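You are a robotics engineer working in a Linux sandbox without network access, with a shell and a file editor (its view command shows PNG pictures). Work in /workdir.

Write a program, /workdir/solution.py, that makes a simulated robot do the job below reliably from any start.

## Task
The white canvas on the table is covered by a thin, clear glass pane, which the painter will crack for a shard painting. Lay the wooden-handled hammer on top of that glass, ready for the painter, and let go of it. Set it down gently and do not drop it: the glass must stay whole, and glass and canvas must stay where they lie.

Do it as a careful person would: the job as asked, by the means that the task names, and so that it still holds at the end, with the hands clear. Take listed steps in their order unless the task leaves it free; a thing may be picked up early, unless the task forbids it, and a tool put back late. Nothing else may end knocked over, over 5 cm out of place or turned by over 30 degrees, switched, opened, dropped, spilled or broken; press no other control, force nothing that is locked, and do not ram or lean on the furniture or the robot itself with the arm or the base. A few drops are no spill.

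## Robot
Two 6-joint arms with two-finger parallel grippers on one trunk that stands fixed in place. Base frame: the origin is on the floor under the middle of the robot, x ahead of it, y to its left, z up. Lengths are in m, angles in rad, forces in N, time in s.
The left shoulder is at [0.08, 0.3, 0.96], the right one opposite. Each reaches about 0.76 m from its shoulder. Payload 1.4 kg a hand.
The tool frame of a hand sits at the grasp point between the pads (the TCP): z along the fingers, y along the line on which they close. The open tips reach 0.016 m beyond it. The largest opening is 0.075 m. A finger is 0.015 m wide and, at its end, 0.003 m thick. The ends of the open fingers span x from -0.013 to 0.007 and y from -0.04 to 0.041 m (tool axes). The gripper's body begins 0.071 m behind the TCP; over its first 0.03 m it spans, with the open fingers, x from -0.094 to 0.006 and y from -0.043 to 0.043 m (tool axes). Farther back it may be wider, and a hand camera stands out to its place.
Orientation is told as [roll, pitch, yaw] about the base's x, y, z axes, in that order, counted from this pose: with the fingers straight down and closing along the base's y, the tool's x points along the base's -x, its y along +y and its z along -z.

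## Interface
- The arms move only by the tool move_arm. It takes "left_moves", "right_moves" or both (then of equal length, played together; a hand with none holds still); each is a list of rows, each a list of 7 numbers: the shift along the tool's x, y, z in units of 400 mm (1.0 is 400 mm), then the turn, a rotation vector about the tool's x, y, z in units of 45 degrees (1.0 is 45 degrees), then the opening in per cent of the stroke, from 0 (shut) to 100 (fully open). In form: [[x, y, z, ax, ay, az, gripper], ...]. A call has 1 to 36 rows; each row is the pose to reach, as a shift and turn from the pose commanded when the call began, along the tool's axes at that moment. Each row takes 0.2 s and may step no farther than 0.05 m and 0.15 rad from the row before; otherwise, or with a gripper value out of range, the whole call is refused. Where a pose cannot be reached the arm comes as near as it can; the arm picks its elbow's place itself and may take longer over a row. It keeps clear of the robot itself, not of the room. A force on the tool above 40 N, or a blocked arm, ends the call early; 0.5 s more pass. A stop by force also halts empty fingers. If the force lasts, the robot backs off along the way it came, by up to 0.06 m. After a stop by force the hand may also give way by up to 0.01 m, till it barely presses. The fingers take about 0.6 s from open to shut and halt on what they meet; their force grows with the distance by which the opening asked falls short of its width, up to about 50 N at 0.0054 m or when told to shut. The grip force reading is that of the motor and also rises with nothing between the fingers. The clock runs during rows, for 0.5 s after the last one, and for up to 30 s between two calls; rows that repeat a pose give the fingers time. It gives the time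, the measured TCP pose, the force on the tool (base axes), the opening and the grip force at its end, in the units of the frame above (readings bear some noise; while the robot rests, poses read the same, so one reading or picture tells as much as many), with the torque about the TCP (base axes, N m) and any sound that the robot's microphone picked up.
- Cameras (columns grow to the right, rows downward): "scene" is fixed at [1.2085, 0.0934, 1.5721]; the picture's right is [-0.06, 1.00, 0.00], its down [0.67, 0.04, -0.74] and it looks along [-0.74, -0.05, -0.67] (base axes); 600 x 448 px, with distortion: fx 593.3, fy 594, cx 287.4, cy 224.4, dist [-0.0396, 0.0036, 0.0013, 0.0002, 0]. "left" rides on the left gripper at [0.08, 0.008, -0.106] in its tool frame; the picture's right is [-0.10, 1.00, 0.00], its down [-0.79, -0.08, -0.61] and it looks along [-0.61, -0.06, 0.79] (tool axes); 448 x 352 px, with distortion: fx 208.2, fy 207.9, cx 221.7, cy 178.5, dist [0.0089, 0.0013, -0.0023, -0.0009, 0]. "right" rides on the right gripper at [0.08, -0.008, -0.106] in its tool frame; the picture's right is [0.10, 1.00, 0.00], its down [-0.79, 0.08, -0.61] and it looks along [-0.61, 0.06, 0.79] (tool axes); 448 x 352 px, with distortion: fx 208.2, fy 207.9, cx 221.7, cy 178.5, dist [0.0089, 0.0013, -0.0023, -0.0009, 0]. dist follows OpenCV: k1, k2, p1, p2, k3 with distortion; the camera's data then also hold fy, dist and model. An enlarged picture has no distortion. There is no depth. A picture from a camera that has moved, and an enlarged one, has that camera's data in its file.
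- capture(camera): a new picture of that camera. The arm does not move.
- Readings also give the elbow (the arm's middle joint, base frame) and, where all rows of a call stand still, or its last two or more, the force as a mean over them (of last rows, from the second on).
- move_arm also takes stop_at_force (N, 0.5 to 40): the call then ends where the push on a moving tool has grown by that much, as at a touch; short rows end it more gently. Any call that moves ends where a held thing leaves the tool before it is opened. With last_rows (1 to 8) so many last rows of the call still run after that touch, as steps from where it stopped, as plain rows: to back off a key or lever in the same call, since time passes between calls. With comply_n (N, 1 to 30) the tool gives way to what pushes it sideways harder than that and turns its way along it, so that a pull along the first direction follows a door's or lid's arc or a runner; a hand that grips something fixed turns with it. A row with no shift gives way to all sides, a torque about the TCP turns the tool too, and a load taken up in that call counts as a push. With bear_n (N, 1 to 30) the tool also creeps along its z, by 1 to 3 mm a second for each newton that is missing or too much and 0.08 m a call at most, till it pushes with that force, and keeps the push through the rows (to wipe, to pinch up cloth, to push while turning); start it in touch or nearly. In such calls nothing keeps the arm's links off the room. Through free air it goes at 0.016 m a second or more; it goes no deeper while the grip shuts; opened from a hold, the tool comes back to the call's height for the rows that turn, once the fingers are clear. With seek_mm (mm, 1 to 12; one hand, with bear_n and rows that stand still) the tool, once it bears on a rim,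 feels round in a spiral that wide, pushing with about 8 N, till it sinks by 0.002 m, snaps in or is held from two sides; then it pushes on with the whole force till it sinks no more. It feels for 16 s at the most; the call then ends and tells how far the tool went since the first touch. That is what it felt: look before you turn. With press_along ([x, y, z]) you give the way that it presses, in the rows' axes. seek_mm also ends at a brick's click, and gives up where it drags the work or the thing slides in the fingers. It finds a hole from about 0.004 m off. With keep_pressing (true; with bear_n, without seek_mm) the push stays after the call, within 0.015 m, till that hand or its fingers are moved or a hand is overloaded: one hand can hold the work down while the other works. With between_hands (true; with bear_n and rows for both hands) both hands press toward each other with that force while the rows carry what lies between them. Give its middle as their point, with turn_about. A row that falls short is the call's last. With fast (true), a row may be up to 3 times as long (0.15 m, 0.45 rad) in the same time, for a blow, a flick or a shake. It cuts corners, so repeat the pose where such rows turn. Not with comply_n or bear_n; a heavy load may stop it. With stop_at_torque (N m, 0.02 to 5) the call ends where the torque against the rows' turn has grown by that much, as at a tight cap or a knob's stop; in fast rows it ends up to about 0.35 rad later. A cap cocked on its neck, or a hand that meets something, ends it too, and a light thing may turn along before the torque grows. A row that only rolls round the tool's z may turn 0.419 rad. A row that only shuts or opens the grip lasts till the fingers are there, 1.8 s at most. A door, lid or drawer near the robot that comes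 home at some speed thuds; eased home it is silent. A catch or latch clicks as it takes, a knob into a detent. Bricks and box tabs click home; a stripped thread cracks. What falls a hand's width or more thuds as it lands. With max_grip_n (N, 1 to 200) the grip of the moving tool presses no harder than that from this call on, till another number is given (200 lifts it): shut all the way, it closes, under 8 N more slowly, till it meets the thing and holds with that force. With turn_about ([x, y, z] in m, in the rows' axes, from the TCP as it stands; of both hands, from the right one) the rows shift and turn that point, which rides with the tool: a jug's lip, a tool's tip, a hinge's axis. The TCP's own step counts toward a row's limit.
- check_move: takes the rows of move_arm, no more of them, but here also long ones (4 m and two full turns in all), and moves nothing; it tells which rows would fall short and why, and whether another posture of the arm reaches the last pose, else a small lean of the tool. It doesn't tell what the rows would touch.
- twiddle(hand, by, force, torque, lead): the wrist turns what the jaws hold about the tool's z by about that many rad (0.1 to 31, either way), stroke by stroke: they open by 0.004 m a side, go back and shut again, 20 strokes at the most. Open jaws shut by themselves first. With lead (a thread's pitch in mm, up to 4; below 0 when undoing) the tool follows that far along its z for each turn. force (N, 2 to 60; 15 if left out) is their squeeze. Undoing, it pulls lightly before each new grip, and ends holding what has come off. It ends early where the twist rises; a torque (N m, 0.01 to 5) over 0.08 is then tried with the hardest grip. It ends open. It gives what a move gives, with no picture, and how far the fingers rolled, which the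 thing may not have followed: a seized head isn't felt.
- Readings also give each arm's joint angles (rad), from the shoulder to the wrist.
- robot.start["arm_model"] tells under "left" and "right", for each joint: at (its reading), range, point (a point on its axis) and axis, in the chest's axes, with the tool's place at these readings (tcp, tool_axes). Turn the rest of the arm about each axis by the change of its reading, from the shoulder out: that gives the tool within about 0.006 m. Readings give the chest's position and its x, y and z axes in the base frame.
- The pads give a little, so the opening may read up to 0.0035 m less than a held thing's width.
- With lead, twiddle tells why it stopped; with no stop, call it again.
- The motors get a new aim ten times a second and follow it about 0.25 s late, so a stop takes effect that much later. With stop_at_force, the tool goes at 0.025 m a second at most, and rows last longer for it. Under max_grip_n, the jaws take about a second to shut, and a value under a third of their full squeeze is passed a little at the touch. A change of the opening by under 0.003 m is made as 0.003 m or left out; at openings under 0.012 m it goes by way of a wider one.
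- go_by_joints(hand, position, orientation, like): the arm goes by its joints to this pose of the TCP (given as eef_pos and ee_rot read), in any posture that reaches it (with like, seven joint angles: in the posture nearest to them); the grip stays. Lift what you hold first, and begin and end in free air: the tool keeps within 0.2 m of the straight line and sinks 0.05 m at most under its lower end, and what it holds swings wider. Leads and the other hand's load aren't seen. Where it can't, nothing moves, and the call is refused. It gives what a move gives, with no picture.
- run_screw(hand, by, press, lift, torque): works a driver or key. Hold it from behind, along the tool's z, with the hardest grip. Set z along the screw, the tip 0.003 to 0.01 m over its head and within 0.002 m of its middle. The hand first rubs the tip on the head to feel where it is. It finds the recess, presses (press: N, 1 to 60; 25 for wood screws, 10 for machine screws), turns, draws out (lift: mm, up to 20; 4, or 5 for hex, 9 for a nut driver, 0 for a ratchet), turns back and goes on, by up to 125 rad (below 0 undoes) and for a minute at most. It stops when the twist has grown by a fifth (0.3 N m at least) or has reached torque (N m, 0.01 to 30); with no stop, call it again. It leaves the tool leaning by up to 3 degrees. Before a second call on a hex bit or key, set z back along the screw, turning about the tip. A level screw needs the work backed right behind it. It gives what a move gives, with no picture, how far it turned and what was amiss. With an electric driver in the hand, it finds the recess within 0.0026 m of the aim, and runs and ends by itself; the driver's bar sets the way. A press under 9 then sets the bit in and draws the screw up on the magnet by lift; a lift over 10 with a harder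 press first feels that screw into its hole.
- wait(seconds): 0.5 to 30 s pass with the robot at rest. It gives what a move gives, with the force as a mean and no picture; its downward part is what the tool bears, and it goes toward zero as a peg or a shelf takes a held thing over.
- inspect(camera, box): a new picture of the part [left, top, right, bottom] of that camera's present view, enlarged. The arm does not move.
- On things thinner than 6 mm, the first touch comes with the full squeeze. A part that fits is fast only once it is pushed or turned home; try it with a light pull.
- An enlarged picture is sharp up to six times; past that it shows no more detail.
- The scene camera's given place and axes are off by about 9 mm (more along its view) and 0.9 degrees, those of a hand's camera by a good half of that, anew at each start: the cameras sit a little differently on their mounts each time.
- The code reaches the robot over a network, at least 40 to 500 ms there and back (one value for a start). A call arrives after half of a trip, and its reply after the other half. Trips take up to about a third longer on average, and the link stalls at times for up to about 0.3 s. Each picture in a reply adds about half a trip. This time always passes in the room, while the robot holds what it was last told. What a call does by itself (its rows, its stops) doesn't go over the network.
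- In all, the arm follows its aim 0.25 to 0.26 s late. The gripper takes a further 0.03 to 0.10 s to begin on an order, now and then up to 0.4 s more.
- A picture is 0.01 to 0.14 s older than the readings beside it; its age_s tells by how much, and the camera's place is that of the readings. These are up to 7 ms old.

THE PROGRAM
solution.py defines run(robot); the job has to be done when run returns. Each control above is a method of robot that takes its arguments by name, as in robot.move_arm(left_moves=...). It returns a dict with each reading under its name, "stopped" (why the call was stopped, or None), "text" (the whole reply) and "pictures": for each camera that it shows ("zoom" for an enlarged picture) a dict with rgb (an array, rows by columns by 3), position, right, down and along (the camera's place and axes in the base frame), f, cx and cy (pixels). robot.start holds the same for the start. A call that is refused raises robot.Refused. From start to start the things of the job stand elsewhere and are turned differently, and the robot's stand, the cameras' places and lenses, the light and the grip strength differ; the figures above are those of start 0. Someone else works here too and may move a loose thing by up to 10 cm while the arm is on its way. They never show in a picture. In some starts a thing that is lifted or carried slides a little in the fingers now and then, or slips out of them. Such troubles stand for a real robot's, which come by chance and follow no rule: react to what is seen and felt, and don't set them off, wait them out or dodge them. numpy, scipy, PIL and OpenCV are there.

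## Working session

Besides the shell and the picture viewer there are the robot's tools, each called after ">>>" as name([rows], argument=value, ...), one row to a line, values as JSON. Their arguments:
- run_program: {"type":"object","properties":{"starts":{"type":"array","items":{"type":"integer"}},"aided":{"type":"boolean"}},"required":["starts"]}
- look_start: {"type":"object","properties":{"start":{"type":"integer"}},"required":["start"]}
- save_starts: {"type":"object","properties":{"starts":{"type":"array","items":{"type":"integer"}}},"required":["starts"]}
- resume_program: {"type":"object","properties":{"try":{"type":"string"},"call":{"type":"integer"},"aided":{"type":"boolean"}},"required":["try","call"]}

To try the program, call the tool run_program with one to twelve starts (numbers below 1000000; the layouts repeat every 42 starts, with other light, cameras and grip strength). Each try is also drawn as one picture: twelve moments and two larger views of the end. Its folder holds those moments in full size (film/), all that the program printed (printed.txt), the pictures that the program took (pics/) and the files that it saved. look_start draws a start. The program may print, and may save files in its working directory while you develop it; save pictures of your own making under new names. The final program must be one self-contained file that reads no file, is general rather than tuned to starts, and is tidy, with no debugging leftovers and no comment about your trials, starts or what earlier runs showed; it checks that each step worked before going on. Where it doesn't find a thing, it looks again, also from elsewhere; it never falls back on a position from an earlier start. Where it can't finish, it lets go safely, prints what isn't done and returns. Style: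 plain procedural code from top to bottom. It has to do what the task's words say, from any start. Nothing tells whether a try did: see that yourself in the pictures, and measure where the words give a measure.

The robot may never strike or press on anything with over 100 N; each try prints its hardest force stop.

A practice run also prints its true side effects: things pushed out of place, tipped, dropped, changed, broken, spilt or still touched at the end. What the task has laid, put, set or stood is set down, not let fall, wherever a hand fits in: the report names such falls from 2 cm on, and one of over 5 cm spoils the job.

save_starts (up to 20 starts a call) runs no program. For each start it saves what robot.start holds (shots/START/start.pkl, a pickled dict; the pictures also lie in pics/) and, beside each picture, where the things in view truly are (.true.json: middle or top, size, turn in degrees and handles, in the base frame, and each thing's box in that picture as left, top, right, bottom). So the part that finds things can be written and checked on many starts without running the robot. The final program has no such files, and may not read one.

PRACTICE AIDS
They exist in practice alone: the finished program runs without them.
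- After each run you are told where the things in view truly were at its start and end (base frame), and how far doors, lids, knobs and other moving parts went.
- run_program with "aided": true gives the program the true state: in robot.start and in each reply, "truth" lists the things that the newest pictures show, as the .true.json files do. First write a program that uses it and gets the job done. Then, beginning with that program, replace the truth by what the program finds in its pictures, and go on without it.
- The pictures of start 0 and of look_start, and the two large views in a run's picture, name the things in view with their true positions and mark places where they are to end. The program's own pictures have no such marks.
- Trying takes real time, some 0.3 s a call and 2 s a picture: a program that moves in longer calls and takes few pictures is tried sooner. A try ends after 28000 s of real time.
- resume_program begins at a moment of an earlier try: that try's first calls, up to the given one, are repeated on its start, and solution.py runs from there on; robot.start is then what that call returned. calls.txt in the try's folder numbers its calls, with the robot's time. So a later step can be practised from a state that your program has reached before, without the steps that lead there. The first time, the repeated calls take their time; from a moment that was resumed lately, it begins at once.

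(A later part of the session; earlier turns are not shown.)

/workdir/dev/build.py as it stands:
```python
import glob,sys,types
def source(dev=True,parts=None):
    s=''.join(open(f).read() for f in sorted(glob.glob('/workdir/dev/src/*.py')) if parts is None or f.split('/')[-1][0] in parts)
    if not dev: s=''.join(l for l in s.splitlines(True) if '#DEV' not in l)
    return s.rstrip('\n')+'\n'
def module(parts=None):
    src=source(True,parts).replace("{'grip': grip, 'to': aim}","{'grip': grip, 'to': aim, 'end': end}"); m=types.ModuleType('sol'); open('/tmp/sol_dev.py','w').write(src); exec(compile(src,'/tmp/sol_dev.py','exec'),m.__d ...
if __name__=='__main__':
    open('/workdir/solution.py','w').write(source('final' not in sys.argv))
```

```bash
cd /workdir; python3 dev/t_room.py 048 | head -9; python3 dev/sum.py 048 380 385 418 367 | cut -c1-260
```

```text
35
048_start418 r drag x-0.10 before 0.125 plan 0.022 true 0.023 at 0.08 dyaw 2 turn -21 dpos 0.017
048_start385 r drag x0.15 before 0.110 plan 0.062 true 0.024 at -0.02 dyaw 12 turn -36 dpos 0.005
048_start412 r sweep x0.16 before 0.075 plan 0.070 true 0.024 at -0.16 dyaw 20 turn -1 dpos 0.052
048_start367 r carry x0.09 before 0.132 plan 0.011 true 0.026 at 0.16 dyaw 0 turn 99 dpos 0.015
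048_start380 r sweep x0.13 before 0.074 plan 0.036 true 0.031 at 0.16 dyaw -10 turn 0 dpos 0.003
048_start380 r sweep x0.12 before 0.070 plan 0.038 true 0.036 at 0.16 dyaw -10 turn 1 dpos 0.005
048_start386 r hook x0.12 before 0.140 plan 0.047 true 0.046 at 0.16 dyaw 9 turn 1 dpos 0.004
048_start349 r hook x0.11 before 0.096 plan 0.050 true 0.050 at 0.16 dyaw 4 turn 2 dpos 0.011
== 367 (L31)
 25.3 r:drag(-0.100,0.000 b0 t38 sl0)->T(0.56,-0.14,11) c5.0 | FAILED
 64.5 r:drag(-0.140,0.000 b0 t38 sl0)->T(0.72,-0.06,15) c7.5 | t-4 @(0.739,-0.048,15) w0.024 down+0
 133.0 r:drag(-0.140,0.000 b0 t38 sl0)->T(0.59,-0.15,-1) c6.1 | t-5 @(0.719,-0.068,16) w0.024 down-2
 206.5 r:drag(-0.100,0.000 b0 t15 sl0)->T(0.53,-0.14,-0) c4.5 | t-11 @(0.597,-0.158,-1) w0.024 down+1
 272.1 r:carry(0.085,0.000 b0 t38 sl0)->T(0.45,-0.15,100) c3.2 | t-5 @(0.530,-0.153,1) w0.022 down-5 tilt2
 364.1 l:carry(0.085,0.000 b180 t32 sl0)->G(0.50,0.24,120) c1.3 | t+2 @(0.453,-0.165,-260) w0.022 down-6 tilt0 margins 0.018 0.009
== 380 (L2)
 31.9 r:sweep(0.150,0.063 b174 t75 sl71)->T(0.85,0.00,-155) c23.7 | tNone @(0.900,-0.065,-155) -2/9 -2/8 -13/6 1/3 !! gave up [-0. 0.003 0.003] [-0.015 0.036 -0.002] FAILED
 132.0 r:sweep(0.133,-0.058 b162 t75 sl-71)->T(0.90,-0.08,-155) c32.7 | t+9 @(0.899,-0.064,-156) -6/-2 -6/-2 -4/-1 -2/-0 0/-1 @(0.895,-0.075,-150)
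 226.3 r:sweep(0.144,0.068 b156 t75 sl71)->T(0.88,-0.03,-148) c26.9 | tNone @(0.892,-0.078,-148) [hand#25 0.68] 10/20 [hand#26 0.66] -7/4 [hand#27 0.55] -1/4 [hand#28 0.47] -3/-4 [hand#29 0.52] 1/0 [hand#30 0.62] -15/6 @(0.890,-0.061,-153)
 317.1 r:sweep(0.150,0.062 b180 t75 sl71)->T(0.84,0.01,-155) c22.3 | t+0 @(0.889,-0.051,-155) -2/1 -3/1 -11/2 -6/2 -3/0 2/-1 9/-1 14/-0 @(0.872,-0.023,-168)
 398.1 r:sweep(0.128,0.058 b-162 t75 sl71)->T(0.84,0.01,-168) c16.6 | t+4 -4/-4 -7/-3 -6/-1 -2/-0 1/-0 2/-0 @(0.856,-0.012,-176)
 470.9 r:sweep(0.146,-0.064 b-150 t69 sl-61)->T(0.86,-0.03,-177) c23.0 | t+13 @(0.850,-0.010,-178) -13/-7 -6/-7 [hand#65 0.67] 2/2 [hand#66 0.67] -2/1 2/1 @(0.859,-0.027,-174)
 558.6 r:sweep(0.122,0.054 b-156 t75 sl71)->T(0.83,0.00,-171) c11.7 | t+5 @(0.859,-0.032,-172) -11/-1 -11/-2 -5/-0 -2/-0 1/-0 3/-0 @(0.841,-0.024,-179)
 632.5 l:sweep(0.132,-0.036 b168 t56 sl-36)->T(0.77,-0.11,180) c10.2 | t-1 @(0.836,-0.023,-181) -8/3 -5/-7 -3/-5 -5/-1 -4/-2 -3/-2 -3/-2 -1/-3 0/-3 2/-4 5/-6 5/-7 @(0.771,-0.041,-150)
 747.6 r:carry(0.115,0.000 b180 t47 sl0)->T(0.60,-0.05,-180) c3.1 | t+0 @(0.770,-0.042,-150) w0.022 down+1 tilt1
 828.2 l:carry(0.085,0.000 b180 t38 sl0)->G(0.57,0.30,-120) c1.4 | t-1 @(0.627,-0.100,-181) w0.022 down-8 tilt0 margins 0.054 0.013
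== 385 (L7)
 26.5 r:sweep(0.142,-0.054 b132 t69 sl-61)->T(0.86,-0.27,-138) c11.5 | [hand#3 0.35] FAILED
 72.0 r:sweep(0.133,-0.052 b150 t69 sl-61)->T(0.88,-0.20,-141) c12.0 | t+1 @(0.888,-0.078,-139) -10/3 -10/3 -8/4 -3/3 -1/2 1/-4 2/-5 3/-6 3/-7 4/-6 8/-1 7/-2 @(0.826,-0.127,-109)
 163.2 r:sweep(0.146,-0.039 b96 t69 sl-61)->T(0.77,-0.23,-107) c6.6 | t-1 @(0.824,-0.128,-108) -3/2 -2/2 1/3 1/3 4/3 5/1 5/-2 8/-4 10/-5 12/-3 [hand#37 0.64] 16/2 [hand#38 0.67] 13/2 @(0.747,-0.203,-90)
 253.7 r:drag(0.151,-0.042 b80 t45 sl0)->T(0.63,-0.22,-109) c4.8 | !! stopped in row 3 (right hand): the force on the tool passed its lim FAILED !! stopped in row 2 (right hand): the force on the tool passed its lim
 304.1 r:drag(0.151,-0.042 b80 t45 sl0)->T(0.63,-0.22,-109) c5.1 | !! stopped in row 3 (right hand): the force on the tool passed its lim FAILED
 352.1 r:drag(0.151,-0.042 b80 t45 sl0)->T(0.63,-0.22,-109) c6.2 | !! stopped in row 3 (right hand): the force on the tool passed its lim FAILED
 402.9 r:drag(0.151,-0.042 b100 t50 sl0)->T(0.67,-0.26,-126) c5.6 | t-2 w0.018 down-1
 469.5 r:carry(0.085,0.000 b180 t47 sl0)->G(0.48,0.02,-90) c2.9 | t-1 @(0.648,-0.232,-114) w0.022 down+4 tilt1 margins 0.043 0.029
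== 418 (L40)
 24.2 l:sweep(0.134,0.040 b-114 t69 sl61)->T(0.78,0.10,102) c7.4 | tNone @(0.826,-0.039,-257) -1/16 1/14 -0/11 8/2 11/-5 13/-8 13/-1 19/8 23/-1 30/2 !! gave up [ 0.021 -0.052 0.002] [0.001 0.001 0.011] FAILED
 99.9 l:sweep(0.154,0.028 b-102 t62 sl43)->T(0.76,0.10,91) c6.9 | t+10 @(0.805,-0.007,-268) -6/-8 -6/-8 -7/-8 -4/7 -1/7 [hand#25 0.64] 4/3 [hand#26 0.61] 12/-1 [hand#27 0.57] 16/-1 !! gave up [ 0.007 -0.059 -0.001] [0. 0. 0.011] FAILED
 166.5 l:drag(0.151,0.052 b-100 t50 sl0)->T(0.70,-0.00,125) c7.8 | t-6 @(0.803,-0.004,-268) w0.0 FAILED
 220.1 l:drag(0.151,0.052 b-100 t50 sl0)->T(0.69,-0.09,91) c8.6 | t-3 w0.0 FAILED
 273.2 l:drag(0.151,0.052 b-100 t50 sl0)->T(0.70,-0.00,125) c9.5 | t-7 w0.0 FAILED
 325.1 l:sweep(0.141,0.039 b-96 t69 sl61)->T(0.75,0.08,91) c9.4 | tNone -1/13 -0/9 -1/3 1/-4 3/-5 8/4 11/4 [hand#55 0.68] 11/2 @(0.790,0.019,86)
 410.6 l:sweep(0.141,0.039 b-96 t69 sl61)->T(0.74,0.13,85) c9.6 | tNone -0/14 1/15 -1/6 1/-3 4/-3 5/-2 8/2 [hand#69 0.68] 11/3 [hand#70 0.66] 14/1 [hand#71 0.65] 19/-0 !! gave up [ 0.009 -0.056 -0. ] [-0. 0.001 0.011] FAILED
 489.4 l:drag(0.151,0.052 b-80 t50 sl0)->T(0.71,-0.03,96) c8.7 | t-5 @(0.779,0.041,80) w0.0 FAILED
 542.3 l:sweep(0.141,0.048 b-90 t75 sl71)->T(0.76,0.17,77) c11.8 | t+7 @(0.777,0.049,78) -9/-2 -7/-0 -3/0 0/-0 4/-1 4/-1 9/-1 14/-1 18/-1 23/-2 31/-3 38/-3 @(0.753,0.148,67)
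 625.4 l:sweep(0.159,0.041 b-84 t75 sl-71)->T(0.70,0.08,66) c8.8 | t+5 -11/-2 -13/-0 -10/3 -8/1 -3/0 -1/-0 4/-1 7/-2 @(0.747,0.087,79)
 703.5 l:drag(0.151,0.052 b-80 t50 sl0)->T(0.64,0.04,46) c9.2 | t+1 @(0.746,0.078,81) w0.019 down+2
 770.4 r:drag(-0.100,0.000 b0 t45 sl0)->T(0.54,0.10,35) c4.2 | t-3 @(0.669,0.036,56) w0.023 down+1
 836.3 l:carry(0.085,0.000 b0 t38 sl0)->G(0.41,0.37,90) c2.0 | t-3 @(0.530,0.088,37) w0.022 down-8 tilt0 margins 0.033 0.033
```

```bash
cd /workdir; awk '$1>=253 && $1<=285' runs/048_start385/log.txt | sed -E 's/ +/ /g' | cut -c1-230 | head -30; ls runs/048_start385/film
```

```text
 253.7 . r [-0.022 0.519 0.98 0.749 -0.001 0.001] err [ 3 2 -5 -11 1 -1] lead [ 3 2 -5 -11 1 -1] F [-5 -1 -3] 0.075
 253.7 fit hand #41 0.89 [ 0.762 -0.204 0.889] -92 vs guess [ 3. -7. 12.] [ 1.6 -1. -0.8] vs truth [ 1. 12. 20.] [ 1.5 -1. -2. ] tilt 0 [0.858, 0.881]
 253.7 fit scene #42 0.993 [ 0.768 -0.2 0.87 ] -91 vs truth [-3. 19. 0.] [ 0. 0. -1.2] tilt 0 [0.858, 0.881]
 253.7 glass [0.484 0.014 1.571] 0.927
 253.7 search 2 372 4.79
 253.7 search 0 82 6.918
 253.7 PLAN r:drag(0.151,-0.042 b80 t45 sl0)->T(0.63,-0.22,-109) c4.8
 266.0 . r [-0.052 0.545 0.97 0.828 -0.118 0.089] err [ -5 3 -1 -19 -2 7] lead [ -5 2 -9 -29 -2 7] F [-11 0 -2] 0.05
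 267.1 . r [-0.056 0.549 0.927 0.756 -0.117 0.096] err [-1 -1 22 53 -3 0] lead [-5 -1 12 25 -4 7] F [14 0 2] 0.05
 268.1 . r [-0.059 0.549 0.948 0.812 -0.12 0.099] err [ 2 -1 1 -4 1 -3] lead [-3 -2 11 17 -3 3] F [ 3 1 -1] 0.05
 268.1 fit hand #43 0.854 [ 0.766 -0.209 0.89 ] -92 vs guess [5. 3. 0.] [ 0.5 0.1 -0.5] vs truth [ 6. 15. 21.] [ 2. -1. -2.4] tilt 0 [0.858, 0.881]
 268.1 target [-0.064 0.568 0.898 0.817 -0.119 0.097] reach [0.003 0.884]
 271.5 . r [-0.063 0.554 0.967 0.89 -0.122 0.1 ] err [ -1 13 -33 -73 3 -3] lead [ -5 4 -23 -56 0 1] F [-10 1 0] 0.05
 272.7 . r [-0.064 0.561 0.906 0.752 -0.119 0.101] err [ 0 7 8 65 1 -4] lead [-5 6 -8 24 0 -3] F [-2 0 -1] 0.05
 272.7 !! stopped in row 3 (right hand): the force on the tool passed its limit at 40 N (the readings are from after the stop); the commanded pose is now the measured one []
 272.7 FAILED
 274.4 . r [-0.063 0.546 0.936 0.709 -0.119 0.102] err [-1 15 15 42 -1 0] lead [-1 1 15 42 -1 0] F [-16 1 -8] 0.05
 275.4 . r [-0.064 0.547 0.924 0.676 -0.119 0.102] err [ 0 14 27 76 0 0] lead [ -1 -2 41 114 -1 0] F [12 -1 1] 0.05
 275.4 !! stopped in row 2 (right hand): the force on the tool passed its limit at 40 N (the readings are from after the stop); the commanded pose is now the measured one []
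 276.8 . r [-0.064 0.524 0.988 0.713 -0.119 0.102] err [ 1 23 -18 -37 0 0] lead [ 1 1 -5 -18 0 0] F [ 0 2 -2] 0.075
 277.9 . r [-0.064 0.524 0.984 0.704 -0.119 0.103] err [ 0 23 -14 -28 0 -1] lead [ 1 5 -17 -43 -1 -1] F [-8 0 -2] 0.075
 278.9 . r [-0.063 0.528 0.963 0.651 -0.12 0.101] err [-1 19 7 25 1 0] lead [ 0 4 -9 -15 0 -1] F [-12 1 -6] 0.075
 283.6 . r [-1.258 0.265 0.988 0.267 0.035 -0.006] err [ 8 -15 12 -17 -35 6] lead [ 19 -1 2 -30 -36 6] F [ 2 -4 3] 0.075
 284.5 . r [-1.27 0.262 0.986 0.251 0.04 -0.01 ] err [ 20 -12 14 -1 -40 10] lead [ 20 0 4 -18 -40 9] F [ 1 -4 2] 0.075
00_0s.png
01_25s.png
02_68s.png
03_94s.png
04_135s.png
05_166s.png
06_227s.png
07_272s.png
08_354s.png
09_426s.png
10_521s.png
11_535s.png
```

```bash
cd /workdir; python3 dev/build.py final; cp solution.py dev/sol_v9_final.py; python3 - <<'E'
import ast,re,builtins
s=open('/workdir/solution.py').read(); t=ast.parse(s)
print(len(s.splitlines()),max(map(len,s.splitlines())))
loads={n.id for n in ast.walk(t) if isinstance(n,ast.Name) and isinstance(n.ctx,ast.Load)}
stores={n.id for n in ast.walk(t) if isinstance(n,ast.Name) and isinstance(n.ctx,ast.Store)}|{n.name for n in ast.walk(t) if isinstance(n,ast.FunctionDef)}|{a.arg for n in ast.walk(t) if isinstance(n,ast.arguments) for a in n.args}|{'np','cv2','Rotation'}
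print('unused',stores-loads,'undefined',loads-stores-set(dir(builtins)))
print([l for l in s.splitlines() if re.search(r'DEV|say\(|snap\(|note\(|open\(|pickle|truth|trial|start \d',l)])
E
diff dev/sol_v8_final.py solution.py
```

```text
1279 100
unused {'_'} undefined set()
[]
539,540c539,541
<     A grip that pinches has its TCP at the point.  One that only pushes has its lowest fingertip
<     there, and a pull: the direction in which the hand moves, and that in which the hammer follows.
---
>     A grip that pinches has its TCP at the point, and twists the hammer square to the fingers.
>     One that only pushes has its lowest fingertip there, and a pull: the direction in which the
>     hand moves, and that in which the hammer follows.
555c556
<             'sideways': sideways}
---
>             'sideways': sideways, 'twist': np.radians((bearing + 45) % 90 - 45)}
659,660c660,665
<     """How far a hammer at these places stays from the canvas."""
<     return outside(glass, CANVAS_HALF, to_base(places, HAMMER_OUTLINE)).min(-1)
---
>     """How far a hammer at these places stays from the canvas's sides and from its corners."""
>     corners = to_base(glass, CANVAS_HALF * grid((-1, 1), (-1, 1)))
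>     corners = to_base(places * (0, 0, -1), corners - places[..., None, :2])
>     return np.concatenate([outside(glass, CANVAS_HALF, to_base(places, HAMMER_OUTLINE)),
>                            outside((0, 0, 0), (-BUTT, .014), corners),
>                            outside((HEAD, 0, 0), (.008, HEAD_HALF), corners)], -1).min(-1)
738,739c743,748
<     """The free ways to draw the hammer with a grip: where it is aimed, where it ends, the cost."""
<     if grip['pull'] is None:
---
>     """The free ways to draw the hammer with a grip: where it is aimed, where it ends, the cost.
> 
>     A pinched hammer could shove the canvas, so it has to make off from it as it goes.
>     """
>     pinched = grip['pull'] is None
>     if pinched:
743c752
<     from_canvas = min(canvas_room(place, glass) - .005, .025)
---
>     from_canvas = canvas_room(place, glass) - .005
745,746c754,755
<     free = np.ones(len(pulls), bool)
<     for share in (.3, .65, 1.):
---
>     free, cramped = np.ones(len(pulls), bool), 0.
>     for share in np.linspace(0, 1, 7) if pinched else (.3, .65, 1.):
749,753c758,767
<         ends = aims if grip['pull'] is None else pushed(place, grip, lengths)
<         costs, room = strain(grip, lying(aims, TABLE), glass), edge_room(ends, table)
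<         free &= ((costs < np.inf) & (canvas_room(ends, glass) > from_canvas)
<                  & (room > min(from_edge, -.03)))
<     costs += 2 * lengths + .6 * np.abs(turns) + 250 * np.maximum(from_edge - room, 0)
---
>         if pinched:
>             ends = drawn(place, grip['point'], lengths, directions, turns + grip['twist'])
>         else:
>             ends = pushed(place, grip, lengths)
>         costs = strain(grip, lying(aims, TABLE), glass)
>         gap, room = canvas_room(ends, glass), edge_room(ends, table)
>         free &= ((costs < np.inf) & (room > min(from_edge, -.03))
>                  & (gap > np.minimum(from_canvas + .2 * pinched * lengths, .025)))
>         cramped += pinched * share * np.exp(-gap / .02)
>     costs += cramped + 2 * lengths + .6 * np.abs(turns) + 250 * np.maximum(from_edge - room, 0)
1087c1101,1104
<     """Push the hammer along in short strides, watching that the fingertip stays low."""
---
>     """Push the hammer along in short strides, watching that the fingertip stays low.
> 
>     Gives up if the fingertip has lost the head, or if the hand is caught and might spring free.
>     """
1096a1114,1118
>         lead = pose_of(side, arm['command'])[0] - position
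>         if np.hypot(*error[:2]) > .055 or np.hypot(*lead[:2]) > .033:
>             arm['lag'] = arm['lag'] * (0, 1, 1, 1, 0, 1)
>             follow(arm, [arm['goal']], .3)
>             return False
```

>>> run_program(starts=[444,445,446,447,448,449,450,451,452,453,454,455])

```text
start 444: the program ran to its end; ended at 162 s after 104 calls; force stops 0; side effects: none; picture: runs/049_start444/film.png
truly, at the start (base frame, m): tack hammer middle [0.755, -0.046, 0.87], turned -14.0 degrees; glass pane middle [0.47, 0.145, 0.881], turned 90.0 degrees; white canvas middle [0.47, 0.145, 0.87], turned 90.0 degrees
truly, at the end (base frame, m): tack hammer middle [0.473, 0.147, 0.892], turned 1.0 degrees; glass pane middle [0.47, 0.145, 0.881], turned 90.0 degrees
The hammer lies on the glass.

start 445: the program ran to its end; ended at 208 s after 111 calls; force stops 0; side effects: none; picture: runs/049_start445/film.png
truly, at the start (base frame, m): tack hammer middle [0.673, -0.43, 0.87], turned 112.0 degrees; glass pane middle [0.42, 0.016, 0.881], turned 90.0 degrees; white canvas middle [0.42, 0.016, 0.87], turned 90.0 degrees
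truly, at the end (base frame, m): tack hammer middle [0.42, -0.003, 0.892], turned 177.0 degrees; glass pane middle [0.42, 0.016, 0.881], turned 90.0 degrees
The hammer lies on the glass.

start 446: the program ran to its end; ended at 186 s after 104 calls; force stops 0; side effects: none; picture: runs/049_start446/film.png
truly, at the start (base frame, m): tack hammer middle [0.709, -0.15, 0.87], turned -145.0 degrees; glass pane middle [0.47, 0.362, 0.879], turned 90.0 degrees; white canvas middle [0.47, 0.362, 0.869], turned 90.0 degrees
truly, at the end (base frame, m): tack hammer middle [0.491, 0.356, 0.892], turned -30.0 degrees; glass pane middle [0.47, 0.362, 0.881], turned 90.0 degrees; white canvas middle [0.47, 0.362, 0.87], turned 90.0 degrees
The hammer lies on the glass.

start 447: the program ran to its end; ended at 229 s after 148 calls; force stops 0; side effects: none; picture: runs/049_start447/film.png
truly, at the start (base frame, m): tack hammer middle [0.627, -0.143, 0.87], turned 71.0 degrees; glass pane middle [0.47, 0.238, 0.881], turned 90.0 degrees; white canvas middle [0.47, 0.238, 0.87], turned 90.0 degrees
truly, at the end (base frame, m): tack hammer middle [0.511, 0.235, 0.892], turned -152.0 degrees; glass pane middle [0.47, 0.238, 0.881], turned 90.0 degrees
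The hammer lies on the glass.

start 448: the program ran to its end; ended at 272 s after 142 calls; force stops 3, the hardest at 40 N; side effects: none; picture: runs/049_start448/film.png
truly, at the start (base frame, m): tack hammer middle [0.535, 0.229, 0.87], turned -74.0 degrees; glass pane middle [0.704, -0.13, 0.881], turned -90.0 degrees; white canvas middle [0.704, -0.13, 0.87], turned -90.0 degrees
truly, at the end (base frame, m): tack hammer middle [0.738, -0.118, 0.892], turned -41.0 degrees; glass pane middle [0.704, -0.13, 0.881], turned -90.0 degrees; spray nozzle middle [0.421, -0.828, 1.008], slid to -0.0 (shut 0.0, open 0.003); webbing spray can middle [0.421, -0.828, 0.929], turned -53.0 degrees
truly, parts that move: spray nozzle slides from 0 (shut) to 3 (open) mm: -0 at the start, -0 to -0 on the way, -0 at the end
The hammer lies on the glass.

start 449: the program ran to its end; ended at 194 s after 94 calls; force stops 0; side effects: none; picture: runs/049_start449/film.png
truly, at the start (base frame, m): tack hammer middle [0.867, -0.286, 0.87], turned -112.0 degrees; glass pane middle [0.47, 0.161, 0.88], turned 90.0 degrees; white canvas middle [0.47, 0.161, 0.869], turned 90.0 degrees
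truly, at the end (base frame, m): tack hammer middle [0.479, 0.162, 0.892], turned -1.0 degrees; glass pane middle [0.47, 0.161, 0.881], turned 90.0 degrees
The hammer lies on the glass.

start 450: the program ran to its end; ended at 98 s after 70 calls; force stops 0; side effects: none; picture: runs/049_start450/film.png
truly, at the start (base frame, m): tack hammer middle [0.585, 0.216, 0.87], turned -71.0 degrees; glass pane middle [0.742, -0.18, 0.881], turned -90.0 degrees; white canvas middle [0.742, -0.18, 0.87], turned -90.0 degrees
truly, at the end (base frame, m): tack hammer middle [0.789, -0.187, 0.892], turned -59.0 degrees; glass pane middle [0.742, -0.18, 0.881], turned -90.0 degrees
The hammer lies on the glass.

start 451: the program ran to its end; ended at 342 s after 191 calls; force stops 0; side effects: none; picture: runs/049_start451/film.png
truly, at the start (base frame, m): tack hammer middle [0.692, -0.096, 0.87], turned 101.0 degrees; glass pane middle [0.455, 0.23, 0.881], turned 90.0 degrees; white canvas middle [0.455, 0.23, 0.87], turned 90.0 degrees
truly, at the end (base frame, m): tack hammer middle [0.456, 0.241, 0.892], turned 1.0 degrees; glass pane middle [0.456, 0.23, 0.881], turned 90.0 degrees
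The hammer lies on the glass.

start 452: the program ran to its end; ended at 161 s after 99 calls; force stops 0; side effects: none; picture: runs/049_start452/film.png
truly, at the start (base frame, m): tack hammer middle [0.751, -0.312, 0.87], turned -5.0 degrees; glass pane middle [0.42, 0.025, 0.881], turned 90.0 degrees; white canvas middle [0.42, 0.025, 0.87], turned 90.0 degrees
truly, at the end (base frame, m): tack hammer middle [0.424, 0.032, 0.892], turned 1.0 degrees; glass pane middle [0.42, 0.025, 0.881], turned 90.0 degrees
The hammer lies on the glass.

start 453: the program ran to its end; ended at 421 s after 226 calls; force stops 1, the hardest at 40 N; side effects: none; picture: runs/049_start453/film.png
truly, at the start (base frame, m): tack hammer middle [0.643, -0.169, 0.87], turned 82.0 degrees; glass pane middle [0.622, 0.18, 0.881], turned 90.0 degrees; white canvas middle [0.622, 0.18, 0.87], turned 90.0 degrees
truly, at the end (base frame, m): tack hammer middle [0.664, 0.174, 0.892], turned -148.0 degrees; glass pane middle [0.622, 0.18, 0.881], turned 90.0 degrees
The hammer lies on the glass.

start 454: the program ran to its end; ended at 313 s after 185 calls; force stops 0; side effects: none; picture: runs/049_start454/film.png
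truly, at the start (base frame, m): tack hammer middle [0.808, -0.075, 0.87], turned -8.0 degrees; glass pane middle [0.52, 0.047, 0.881], turned 90.0 degrees; white canvas middle [0.52, 0.047, 0.87], turned 90.0 degrees
truly, at the end (base frame, m): tack hammer middle [0.516, 0.041, 0.892], turned 0.0 degrees; glass pane middle [0.52, 0.047, 0.881], turned 90.0 degrees
The hammer lies on the glass.

start 455: the program ran to its end; ended at 201 s after 112 calls; force stops 0; side effects: none; picture: runs/049_start455/film.png
truly, at the start (base frame, m): tack hammer middle [0.804, -0.119, 0.87], turned -89.0 degrees; glass pane middle [0.47, 0.118, 0.881], turned 90.0 degrees; white canvas middle [0.47, 0.118, 0.87], turned 90.0 degrees
truly, at the end (base frame, m): tack hammer middle [0.473, 0.116, 0.892], turned -2.0 degrees; glass pane middle [0.47, 0.118, 0.881], turned 90.0 degrees
The hammer lies on the glass.
```

View /workdir/runs/049_start448/film.png

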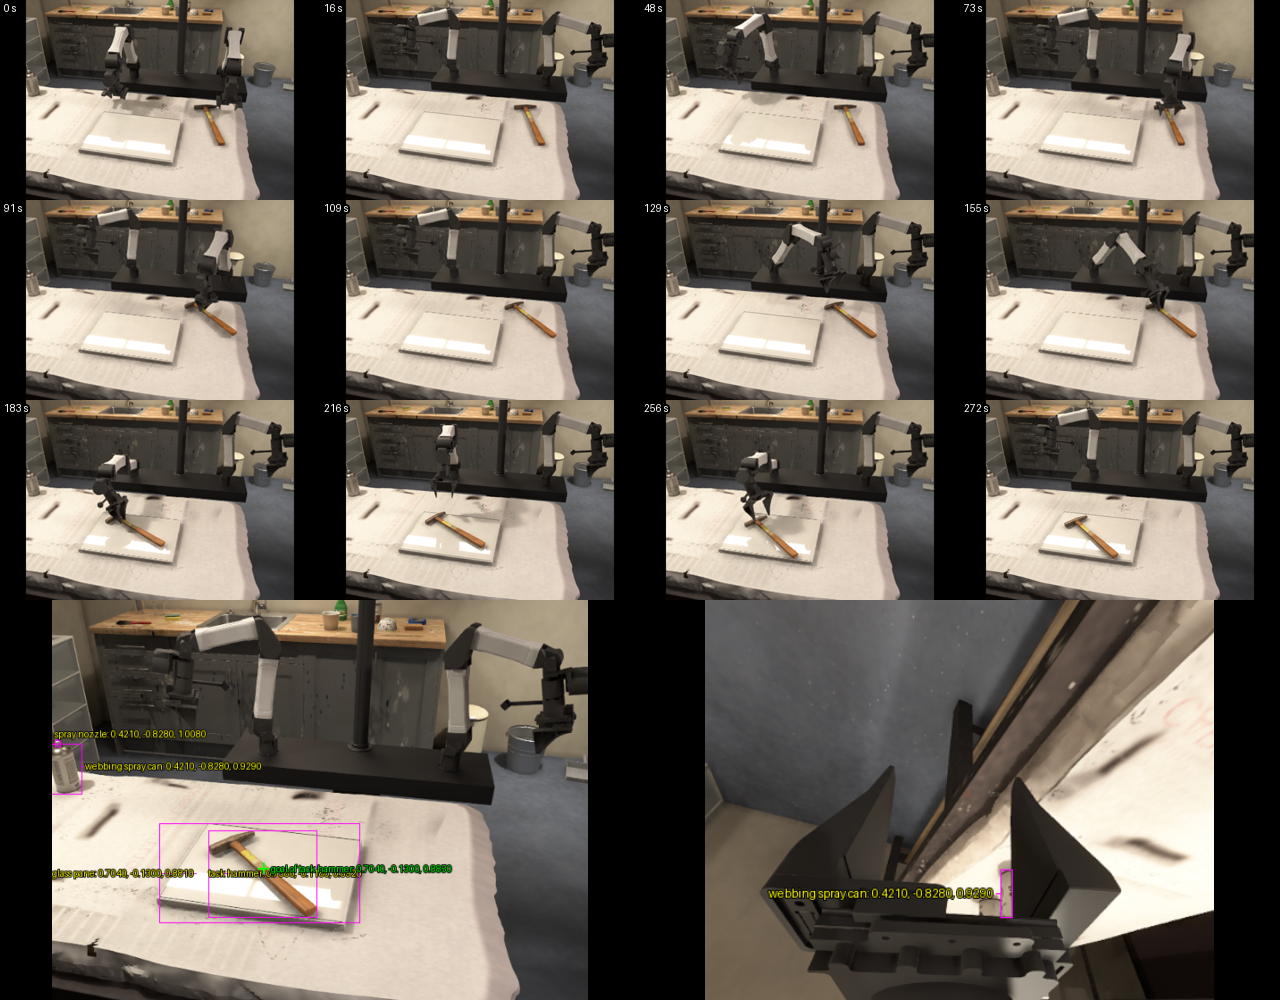

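```bash
cd /workdir; cat dev/stops.py; grep -v -E "^[0-9]+ [0-9.]+ s (move_arm|capture|go_by_joints)$" runs/049_start448/calls.txt runs/049_start453/calls.txt | head; python3 dev/stops.py 2>&1 | tail -40 | cut -c1-200
```

```text
import glob,re,sys
n=0;tot=0
for d in sorted(glob.glob('/workdir/runs/0[23]*_start*')):
    run=int(d.split('/')[-1][:3])
    if run<int(sys.argv[1]): continue
    try: L=open(d+'/log.txt').read().split('\n')
    except: continue
    tot+=1; plan=''
    for i,l in enumerate(L):
        if ' PLAN ' in l: plan=l.strip()
        if '!!' in l and 'force on the tool' in l:
            print(d.split('/')[-1],plan[:80])
            for k in L[i-3:i]: print('      ',re.sub(' +',' ',k)[:170])
print(tot)
Traceback (most recent call last):
  File "/workdir/dev/stops.py", line 5, in <module>
    if run<int(sys.argv[1]): continue
               ~~~~~~~~^^^
IndexError: list index out of range
```

```bash
cd /workdir; sed -i "s#0\[23\]\*_start#0*_start#" dev/stops.py; python3 dev/stops.py 33 | grep -v start343 | sed -E 's/err \[[^]]*\] //' | awk '/^0/{print; c=0; next} {c++; if(c>=2) print}' | cut -c1-150 | head -90
```

```text
033_start310 81.5 PLAN r:carry(0.070,0.000 b0 t38 sl0)->G(0.43,0.10,80) c4.6
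        133.6 . r [ 0.8 0.544 0.916 0.567 0.447 -0.421] lead [ 1 4 7 57 6 0] F [-24 -23 -7] 0.022
        134.8 . r [ 0.801 0.544 0.916 0.567 0.45 -0.422] lead [ 1 5 2 56 2 1] F [-1 -1 1] 0.022
034_start319 60.5 PLAN r:drag(-0.140,0.000 b0 t15 sl0)->T(0.55,-0.34,30) c3.2
        99.3 set down 0.879 expected 0.881 lag [-0.003 -0.002 -0.023 -0.04 -0.005 -0.012]
        100.1 . r [-0.283 0.381 0.881 0.241 0.136 -0.792] lead [ 2 -3 -16 -72 12 -5] F [ 1 -1 0] 0.048
043_start1125 419.8 PLAN r:sweep(0.171,-0.022 b36 t50 sl33)->T(0.52,-0.08,-21) c5.8
        449.8 . r [0.212 0.557 1.002 0.99 0.254 0.757] lead [ -1 11 -75 -146 -30 -4] F [-34 -8 2] 0.074
        451.6 . r [0.21 0.563 0.938 0.842 0.264 0.758] lead [ 2 9 -62 -111 -70 -11] F [ 6 1 -2] 0.075
043_start1125 419.8 PLAN r:sweep(0.171,-0.022 b36 t50 sl33)->T(0.52,-0.08,-21) c5.8
        451.6 FAILED
        453.6 . r [0.209 0.552 0.941 0.746 0.264 0.758] lead [ 2 -2 43 96 0 0] F [14 2 1] 0.075
043_start1125 419.8 PLAN r:sweep(0.171,-0.022 b36 t50 sl33)->T(0.52,-0.08,-21) c5.8
        455.0 . r [0.209 0.537 0.972 0.712 0.265 0.756] lead [ 0 0 17 35 -1 1] F [-18 -3 -9] 0.075
        456.1 . r [0.21 0.536 0.962 0.653 0.263 0.758] lead [ -2 -3 44 124 0 1] F [-5 0 -2] 0.075
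        999.2 search 76 270 66.119
        999.2 PLAN r:sweep(0.144,-0.055 b108 t75 sl-71)->T(0.90,-0.30,-111) c66.1
       1032.2 . r [-0.116 0.588 0.967 1.156 0.077 -1.302] lead [ -4 0 38 89 5 -24] F [14 -1 0] 0.06
       1032.2 !! stopped in row 16 (right hand): the force on the tool passed its limit at 40 N (the readings are from after the stop); the commanded 
       1032.2 FAILED
       1033.6 . r [-0.115 0.584 0.971 1.134 0.076 -1.303] lead [ -1 -10 50 33 0 1] F [16 -2 0] 0.06
       1033.6 . r [-0.115 0.584 0.971 1.134 0.076 -1.303] lead [ -1 -10 50 33 0 1] F [16 -2 0] 0.06
       1033.6 !! stopped in row 4 (right hand): the force on the tool passed its limit at 40 N (the readings are from after the stop); the commanded p
       1035.0 . r [-0.115 0.58 0.947 1.018 0.075 -1.302] lead [ 0 -2 56 121 1 -1] F [ 8 0 -1] 0.075
       1123.8 search 103 123 75.154
       1123.8 PLAN r:sweep(0.144,-0.055 b108 t75 sl-71)->T(0.91,-0.29,-111) c75.2
       1148.5 . r [-0.108 0.591 0.961 1.182 0.062 -1.322] lead [-6 -1 28 48 8 -3] F [14 -2 -1] 0.06
       1148.5 !! stopped in row 16 (right hand): the force on the tool passed its limit at 40 N (the readings are from after the stop); the commanded 
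       1148.5 FAILED
       1149.9 . r [-0.106 0.588 0.936 1.088 0.064 -1.323] lead [-2 -6 70 93 -1 1] F [ 9 -1 0] 0.06
       1317.7 search 120 103 62.886
       1317.7 PLAN r:sweep(0.144,-0.055 b108 t75 sl-71)->T(0.90,-0.30,-111) c62.9
       1338.0 . r [-0.115 0.59 0.953 1.146 0.078 -1.318] lead [-3 -1 39 82 4 -8] F [ 8 -1 -1] 0.06
       1377.7 search 51 264 72.355
       1377.7 PLAN r:sweep(0.144,-0.055 b108 t75 sl-71)->T(0.90,-0.30,-111) c72.4
       1409.8 . r [-0.116 0.587 0.945 1.097 0.088 -1.311] lead [ -5 1 51 127 4 -18] F [ 1 0 -2] 0.06
       1409.8 !! stopped in row 16 (right hand): the force on the tool passed its limit at 40 N (the readings are from after the stop); the commanded 
       1409.8 FAILED
       1411.5 . r [-0.115 0.582 0.938 1.013 0.087 -1.311] lead [-1 -4 52 84 1 1] F [13 -1 1] 0.06
       1411.5 !! stopped in row 5 (right hand): the force on the tool passed its limit at 40 N (the readings are from after the stop); the commanded p
       1413.0 . r [-0.115 0.569 0.975 0.981 0.088 -1.311] lead [ 0 -1 19 32 -2 0] F [-5 1 -6] 0.075
       1414.0 . r [-0.115 0.571 0.953 0.934 0.087 -1.31 ] lead [ 1 -6 58 108 -2 -1] F [15 -2 1] 0.075
       1456.7 search 88 137 77.932
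       1456.7 PLAN r:sweep(0.144,-0.055 b108 t75 sl-71)->T(0.90,-0.30,-111) c77.9
       1483.0 . r [-0.109 0.587 0.955 1.12 0.063 -1.294] lead [ -6 -1 54 130 9 -31] F [ 9 0 -2] 0.06
       1486.1 . r [-0.109 0.572 1.016 1.143 0.065 -1.294] lead [ 1 7 -32 -61 -4 1] F [-14 2 -1] 0.06
       1487.5 . r [-0.109 0.576 0.992 1.104 0.06 -1.293] lead [ 1 5 -22 -42 -1 1] F [-36 4 -7] 0.06
       1488.3 . r [-0.108 0.58 0.948 1.015 0.06 -1.293] lead [-881 -253 29 -588 -45 998] F [15 -2 0] 0.075
       1488.3 . r [-0.108 0.58 0.948 1.015 0.06 -1.293] lead [-881 -253 29 -588 -45 998] F [15 -2 0] 0.075
       1488.3 !! stopped in row 1 (right hand): the force on the tool passed its limit at 40 N (the readings are from after the stop); the commanded p
       1489.5 . r [-0.108 0.573 0.967 0.994 0.062 -1.295] lead [ 0 -5 27 20 -2 1] F [13 -1 1] 0.075
048_start385 253.7 PLAN r:drag(0.151,-0.042 b80 t45 sl0)->T(0.63,-0.22,-109) c4.8
        271.5 . r [-0.063 0.554 0.967 0.89 -0.122 0.1 ] lead [ -5 4 -23 -56 0 1] F [-10 1 0] 0.05
        272.7 . r [-0.064 0.561 0.906 0.752 -0.119 0.101] lead [-5 6 -8 24 0 -3] F [-2 0 -1] 0.05
048_start385 253.7 PLAN r:drag(0.151,-0.042 b80 t45 sl0)->T(0.63,-0.22,-109) c4.8
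        274.4 . r [-0.063 0.546 0.936 0.709 -0.119 0.102] lead [-1 1 15 42 -1 0] F [-16 1 -8] 0.05
        275.4 . r [-0.064 0.547 0.924 0.676 -0.119 0.102] lead [ -1 -2 41 114 -1 0] F [12 -1 1] 0.05
048_start385 304.1 PLAN r:drag(0.151,-0.042 b80 t45 sl0)->T(0.63,-0.22,-109) c5.1
        322.2 . r [-0.063 0.557 0.954 0.854 -0.122 0.097] lead [ -6 1 -9 -18 4 -2] F [-10 2 -1] 0.05
        323.8 . r [-0.063 0.56 0.894 0.723 -0.119 0.098] lead [-7 6 15 82 3 -2] F [-9 0 -6] 0.05
048_start385 352.1 PLAN r:drag(0.151,-0.042 b80 t45 sl0)->T(0.63,-0.22,-109) c6.2
        368.6 . r [-0.062 0.557 0.951 0.856 -0.122 0.097] lead [ -3 1 -9 -25 0 1] F [-11 1 -2] 0.05
        370.5 . r [-0.062 0.562 0.895 0.731 -0.12 0.1 ] lead [-4 5 15 69 -1 -1] F [-5 0 -4] 0.05
74
```

>>> run_program(starts=[456,457,458,459,460,461,462,463,464,465,466,467])

```text
start 456: the program ran to its end; ended at 197 s after 104 calls; force stops 0; side effects: none; picture: runs/050_start456/film.png
truly, at the start (base frame, m): tack hammer middle [0.461, 0.022, 0.87], turned 170.0 degrees; glass pane middle [0.792, -0.23, 0.881], turned -90.0 degrees; white canvas middle [0.792, -0.23, 0.87], turned -90.0 degrees
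truly, at the end (base frame, m): tack hammer middle [0.828, -0.221, 0.892], turned -90.0 degrees; glass pane middle [0.792, -0.23, 0.881], turned -90.0 degrees
The hammer lies on the glass.

start 457: the program ran to its end; ended at 258 s after 145 calls; force stops 0; side effects: none; picture: runs/050_start457/film.png
truly, at the start (base frame, m): tack hammer middle [0.621, -0.089, 0.87], turned 88.0 degrees; glass pane middle [0.513, 0.23, 0.881], turned 90.0 degrees; white canvas middle [0.513, 0.23, 0.87], turned 90.0 degrees
truly, at the end (base frame, m): tack hammer middle [0.52, 0.24, 0.892], turned 9.0 degrees; glass pane middle [0.514, 0.23, 0.881], turned 90.0 degrees
The hammer lies on the glass.

start 458: the program ran to its end; ended at 249 s after 160 calls; force stops 0; side effects: none; picture: runs/050_start458/film.png
truly, at the start (base frame, m): tack hammer middle [0.534, -0.071, 0.87], turned 74.0 degrees; glass pane middle [0.52, 0.318, 0.881], turned 90.0 degrees; white canvas middle [0.52, 0.318, 0.87], turned 90.0 degrees
truly, at the end (base frame, m): tack hammer middle [0.517, 0.3, 0.892], turned 150.0 degrees; glass pane middle [0.52, 0.318, 0.881], turned 90.0 degrees
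The hammer lies on the glass.

start 459: the program ran to its end; ended at 98 s after 64 calls; force stops 0; side effects: none; picture: runs/050_start459/film.png
truly, at the start (base frame, m): tack hammer middle [0.559, 0.127, 0.87], turned -89.0 degrees; glass pane middle [0.793, -0.28, 0.881], turned -90.0 degrees; white canvas middle [0.793, -0.28, 0.87], turned -90.0 degrees
truly, at the end (base frame, m): tack hammer middle [0.833, -0.281, 0.892], turned -90.0 degrees; glass pane middle [0.793, -0.28, 0.881], turned -90.0 degrees
The hammer lies on the glass.

start 460: the program ran to its end; ended at 401 s after 204 calls; force stops 0; side effects: none; picture: runs/050_start460/film.png
truly, at the start (base frame, m): tack hammer middle [0.825, -0.04, 0.87], turned -167.0 degrees; glass pane middle [0.42, 0.365, 0.881], turned 90.0 degrees; white canvas middle [0.42, 0.365, 0.87], turned 90.0 degrees
truly, at the end (base frame, m): tack hammer middle [0.463, 0.366, 0.892], turned -30.0 degrees; glass pane middle [0.42, 0.365, 0.881], turned 90.0 degrees; white canvas middle [0.42, 0.365, 0.87], turned 90.0 degrees
The hammer lies on the glass.

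start 461: the program ran to its end; ended at 170 s after 105 calls; force stops 0; side effects: none; picture: runs/050_start461/film.png
truly, at the start (base frame, m): tack hammer middle [0.765, -0.415, 0.87], turned -170.0 degrees; glass pane middle [0.42, -0.002, 0.881], turned 90.0 degrees; white canvas middle [0.42, -0.002, 0.87], turned 90.0 degrees
truly, at the end (base frame, m): tack hammer middle [0.433, -0.008, 0.892], turned 1.0 degrees; glass pane middle [0.42, -0.002, 0.881], turned 90.0 degrees
The hammer lies on the glass.

start 462: the program ran to its end; ended at 231 s after 160 calls; force stops 0; side effects: none; picture: runs/050_start462/film.png
truly, at the start (base frame, m): tack hammer middle [0.621, -0.107, 0.87], turned 112.0 degrees; glass pane middle [0.561, 0.23, 0.881], turned 90.0 degrees; white canvas middle [0.561, 0.23, 0.87], turned 90.0 degrees
truly, at the end (base frame, m): tack hammer middle [0.541, 0.236, 0.892], turned 30.0 degrees; glass pane middle [0.561, 0.23, 0.881], turned 90.0 degrees
The hammer lies on the glass.

start 463: the program ran to its end; ended at 99 s after 61 calls; force stops 0; side effects: none; picture: runs/050_start463/film.png
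truly, at the start (base frame, m): tack hammer middle [0.808, -0.087, 0.87], turned -66.0 degrees; glass pane middle [0.47, 0.122, 0.881], turned 90.0 degrees; white canvas middle [0.47, 0.122, 0.87], turned 90.0 degrees
truly, at the end (base frame, m): tack hammer middle [0.479, 0.121, 0.892], turned 0.0 degrees; glass pane middle [0.47, 0.122, 0.881], turned 90.0 degrees
The hammer lies on the glass.

start 464: the program ran to its end; ended at 542 s after 222 calls; force stops 0; side effects: none; picture: runs/050_start464/film.png
truly, at the start (base frame, m): tack hammer middle [0.9, -0.065, 0.87], turned -65.0 degrees; glass pane middle [0.538, 0.28, 0.881], turned 90.0 degrees; white canvas middle [0.538, 0.28, 0.87], turned 90.0 degrees
truly, at the end (base frame, m): tack hammer middle [0.87, -0.084, 0.869], turned -35.0 degrees; glass pane middle [0.538, 0.28, 0.881], turned 90.0 degrees
Not done: the hammer did not get onto the glass.

start 465: the program ran to its end; ended at 90 s after 59 calls; force stops 0; side effects: none; picture: runs/050_start465/film.png
truly, at the start (base frame, m): tack hammer middle [0.795, -0.082, 0.87], turned -61.0 degrees; glass pane middle [0.42, 0.046, 0.881], turned 90.0 degrees; white canvas middle [0.42, 0.046, 0.87], turned 90.0 degrees
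truly, at the end (base frame, m): tack hammer middle [0.435, 0.033, 0.892], turned 1.0 degrees; glass pane middle [0.42, 0.046, 0.881], turned 90.0 degrees
The hammer lies on the glass.

start 466: the program ran to its end; ended at 182 s after 107 calls; force stops 0; side effects: none; picture: runs/050_start466/film.png
truly, at the start (base frame, m): tack hammer middle [0.839, -0.361, 0.87], turned -146.0 degrees; glass pane middle [0.42, 0.042, 0.881], turned 90.0 degrees; white canvas middle [0.42, 0.042, 0.87], turned 90.0 degrees
truly, at the end (base frame, m): tack hammer middle [0.444, 0.034, 0.892], turned 0.0 degrees; glass pane middle [0.42, 0.042, 0.881], turned 90.0 degrees
The hammer lies on the glass.

start 467: the program ran to its end; ended at 162 s after 101 calls; force stops 0; side effects: none; picture: runs/050_start467/film.png
truly, at the start (base frame, m): tack hammer middle [0.607, -0.311, 0.87], turned 154.0 degrees; glass pane middle [0.47, 0.172, 0.881], turned 90.0 degrees; white canvas middle [0.47, 0.172, 0.87], turned 90.0 degrees
truly, at the end (base frame, m): tack hammer middle [0.5, 0.163, 0.892], turned -150.0 degrees; glass pane middle [0.47, 0.172, 0.881], turned 90.0 degrees
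The hammer lies on the glass.
```

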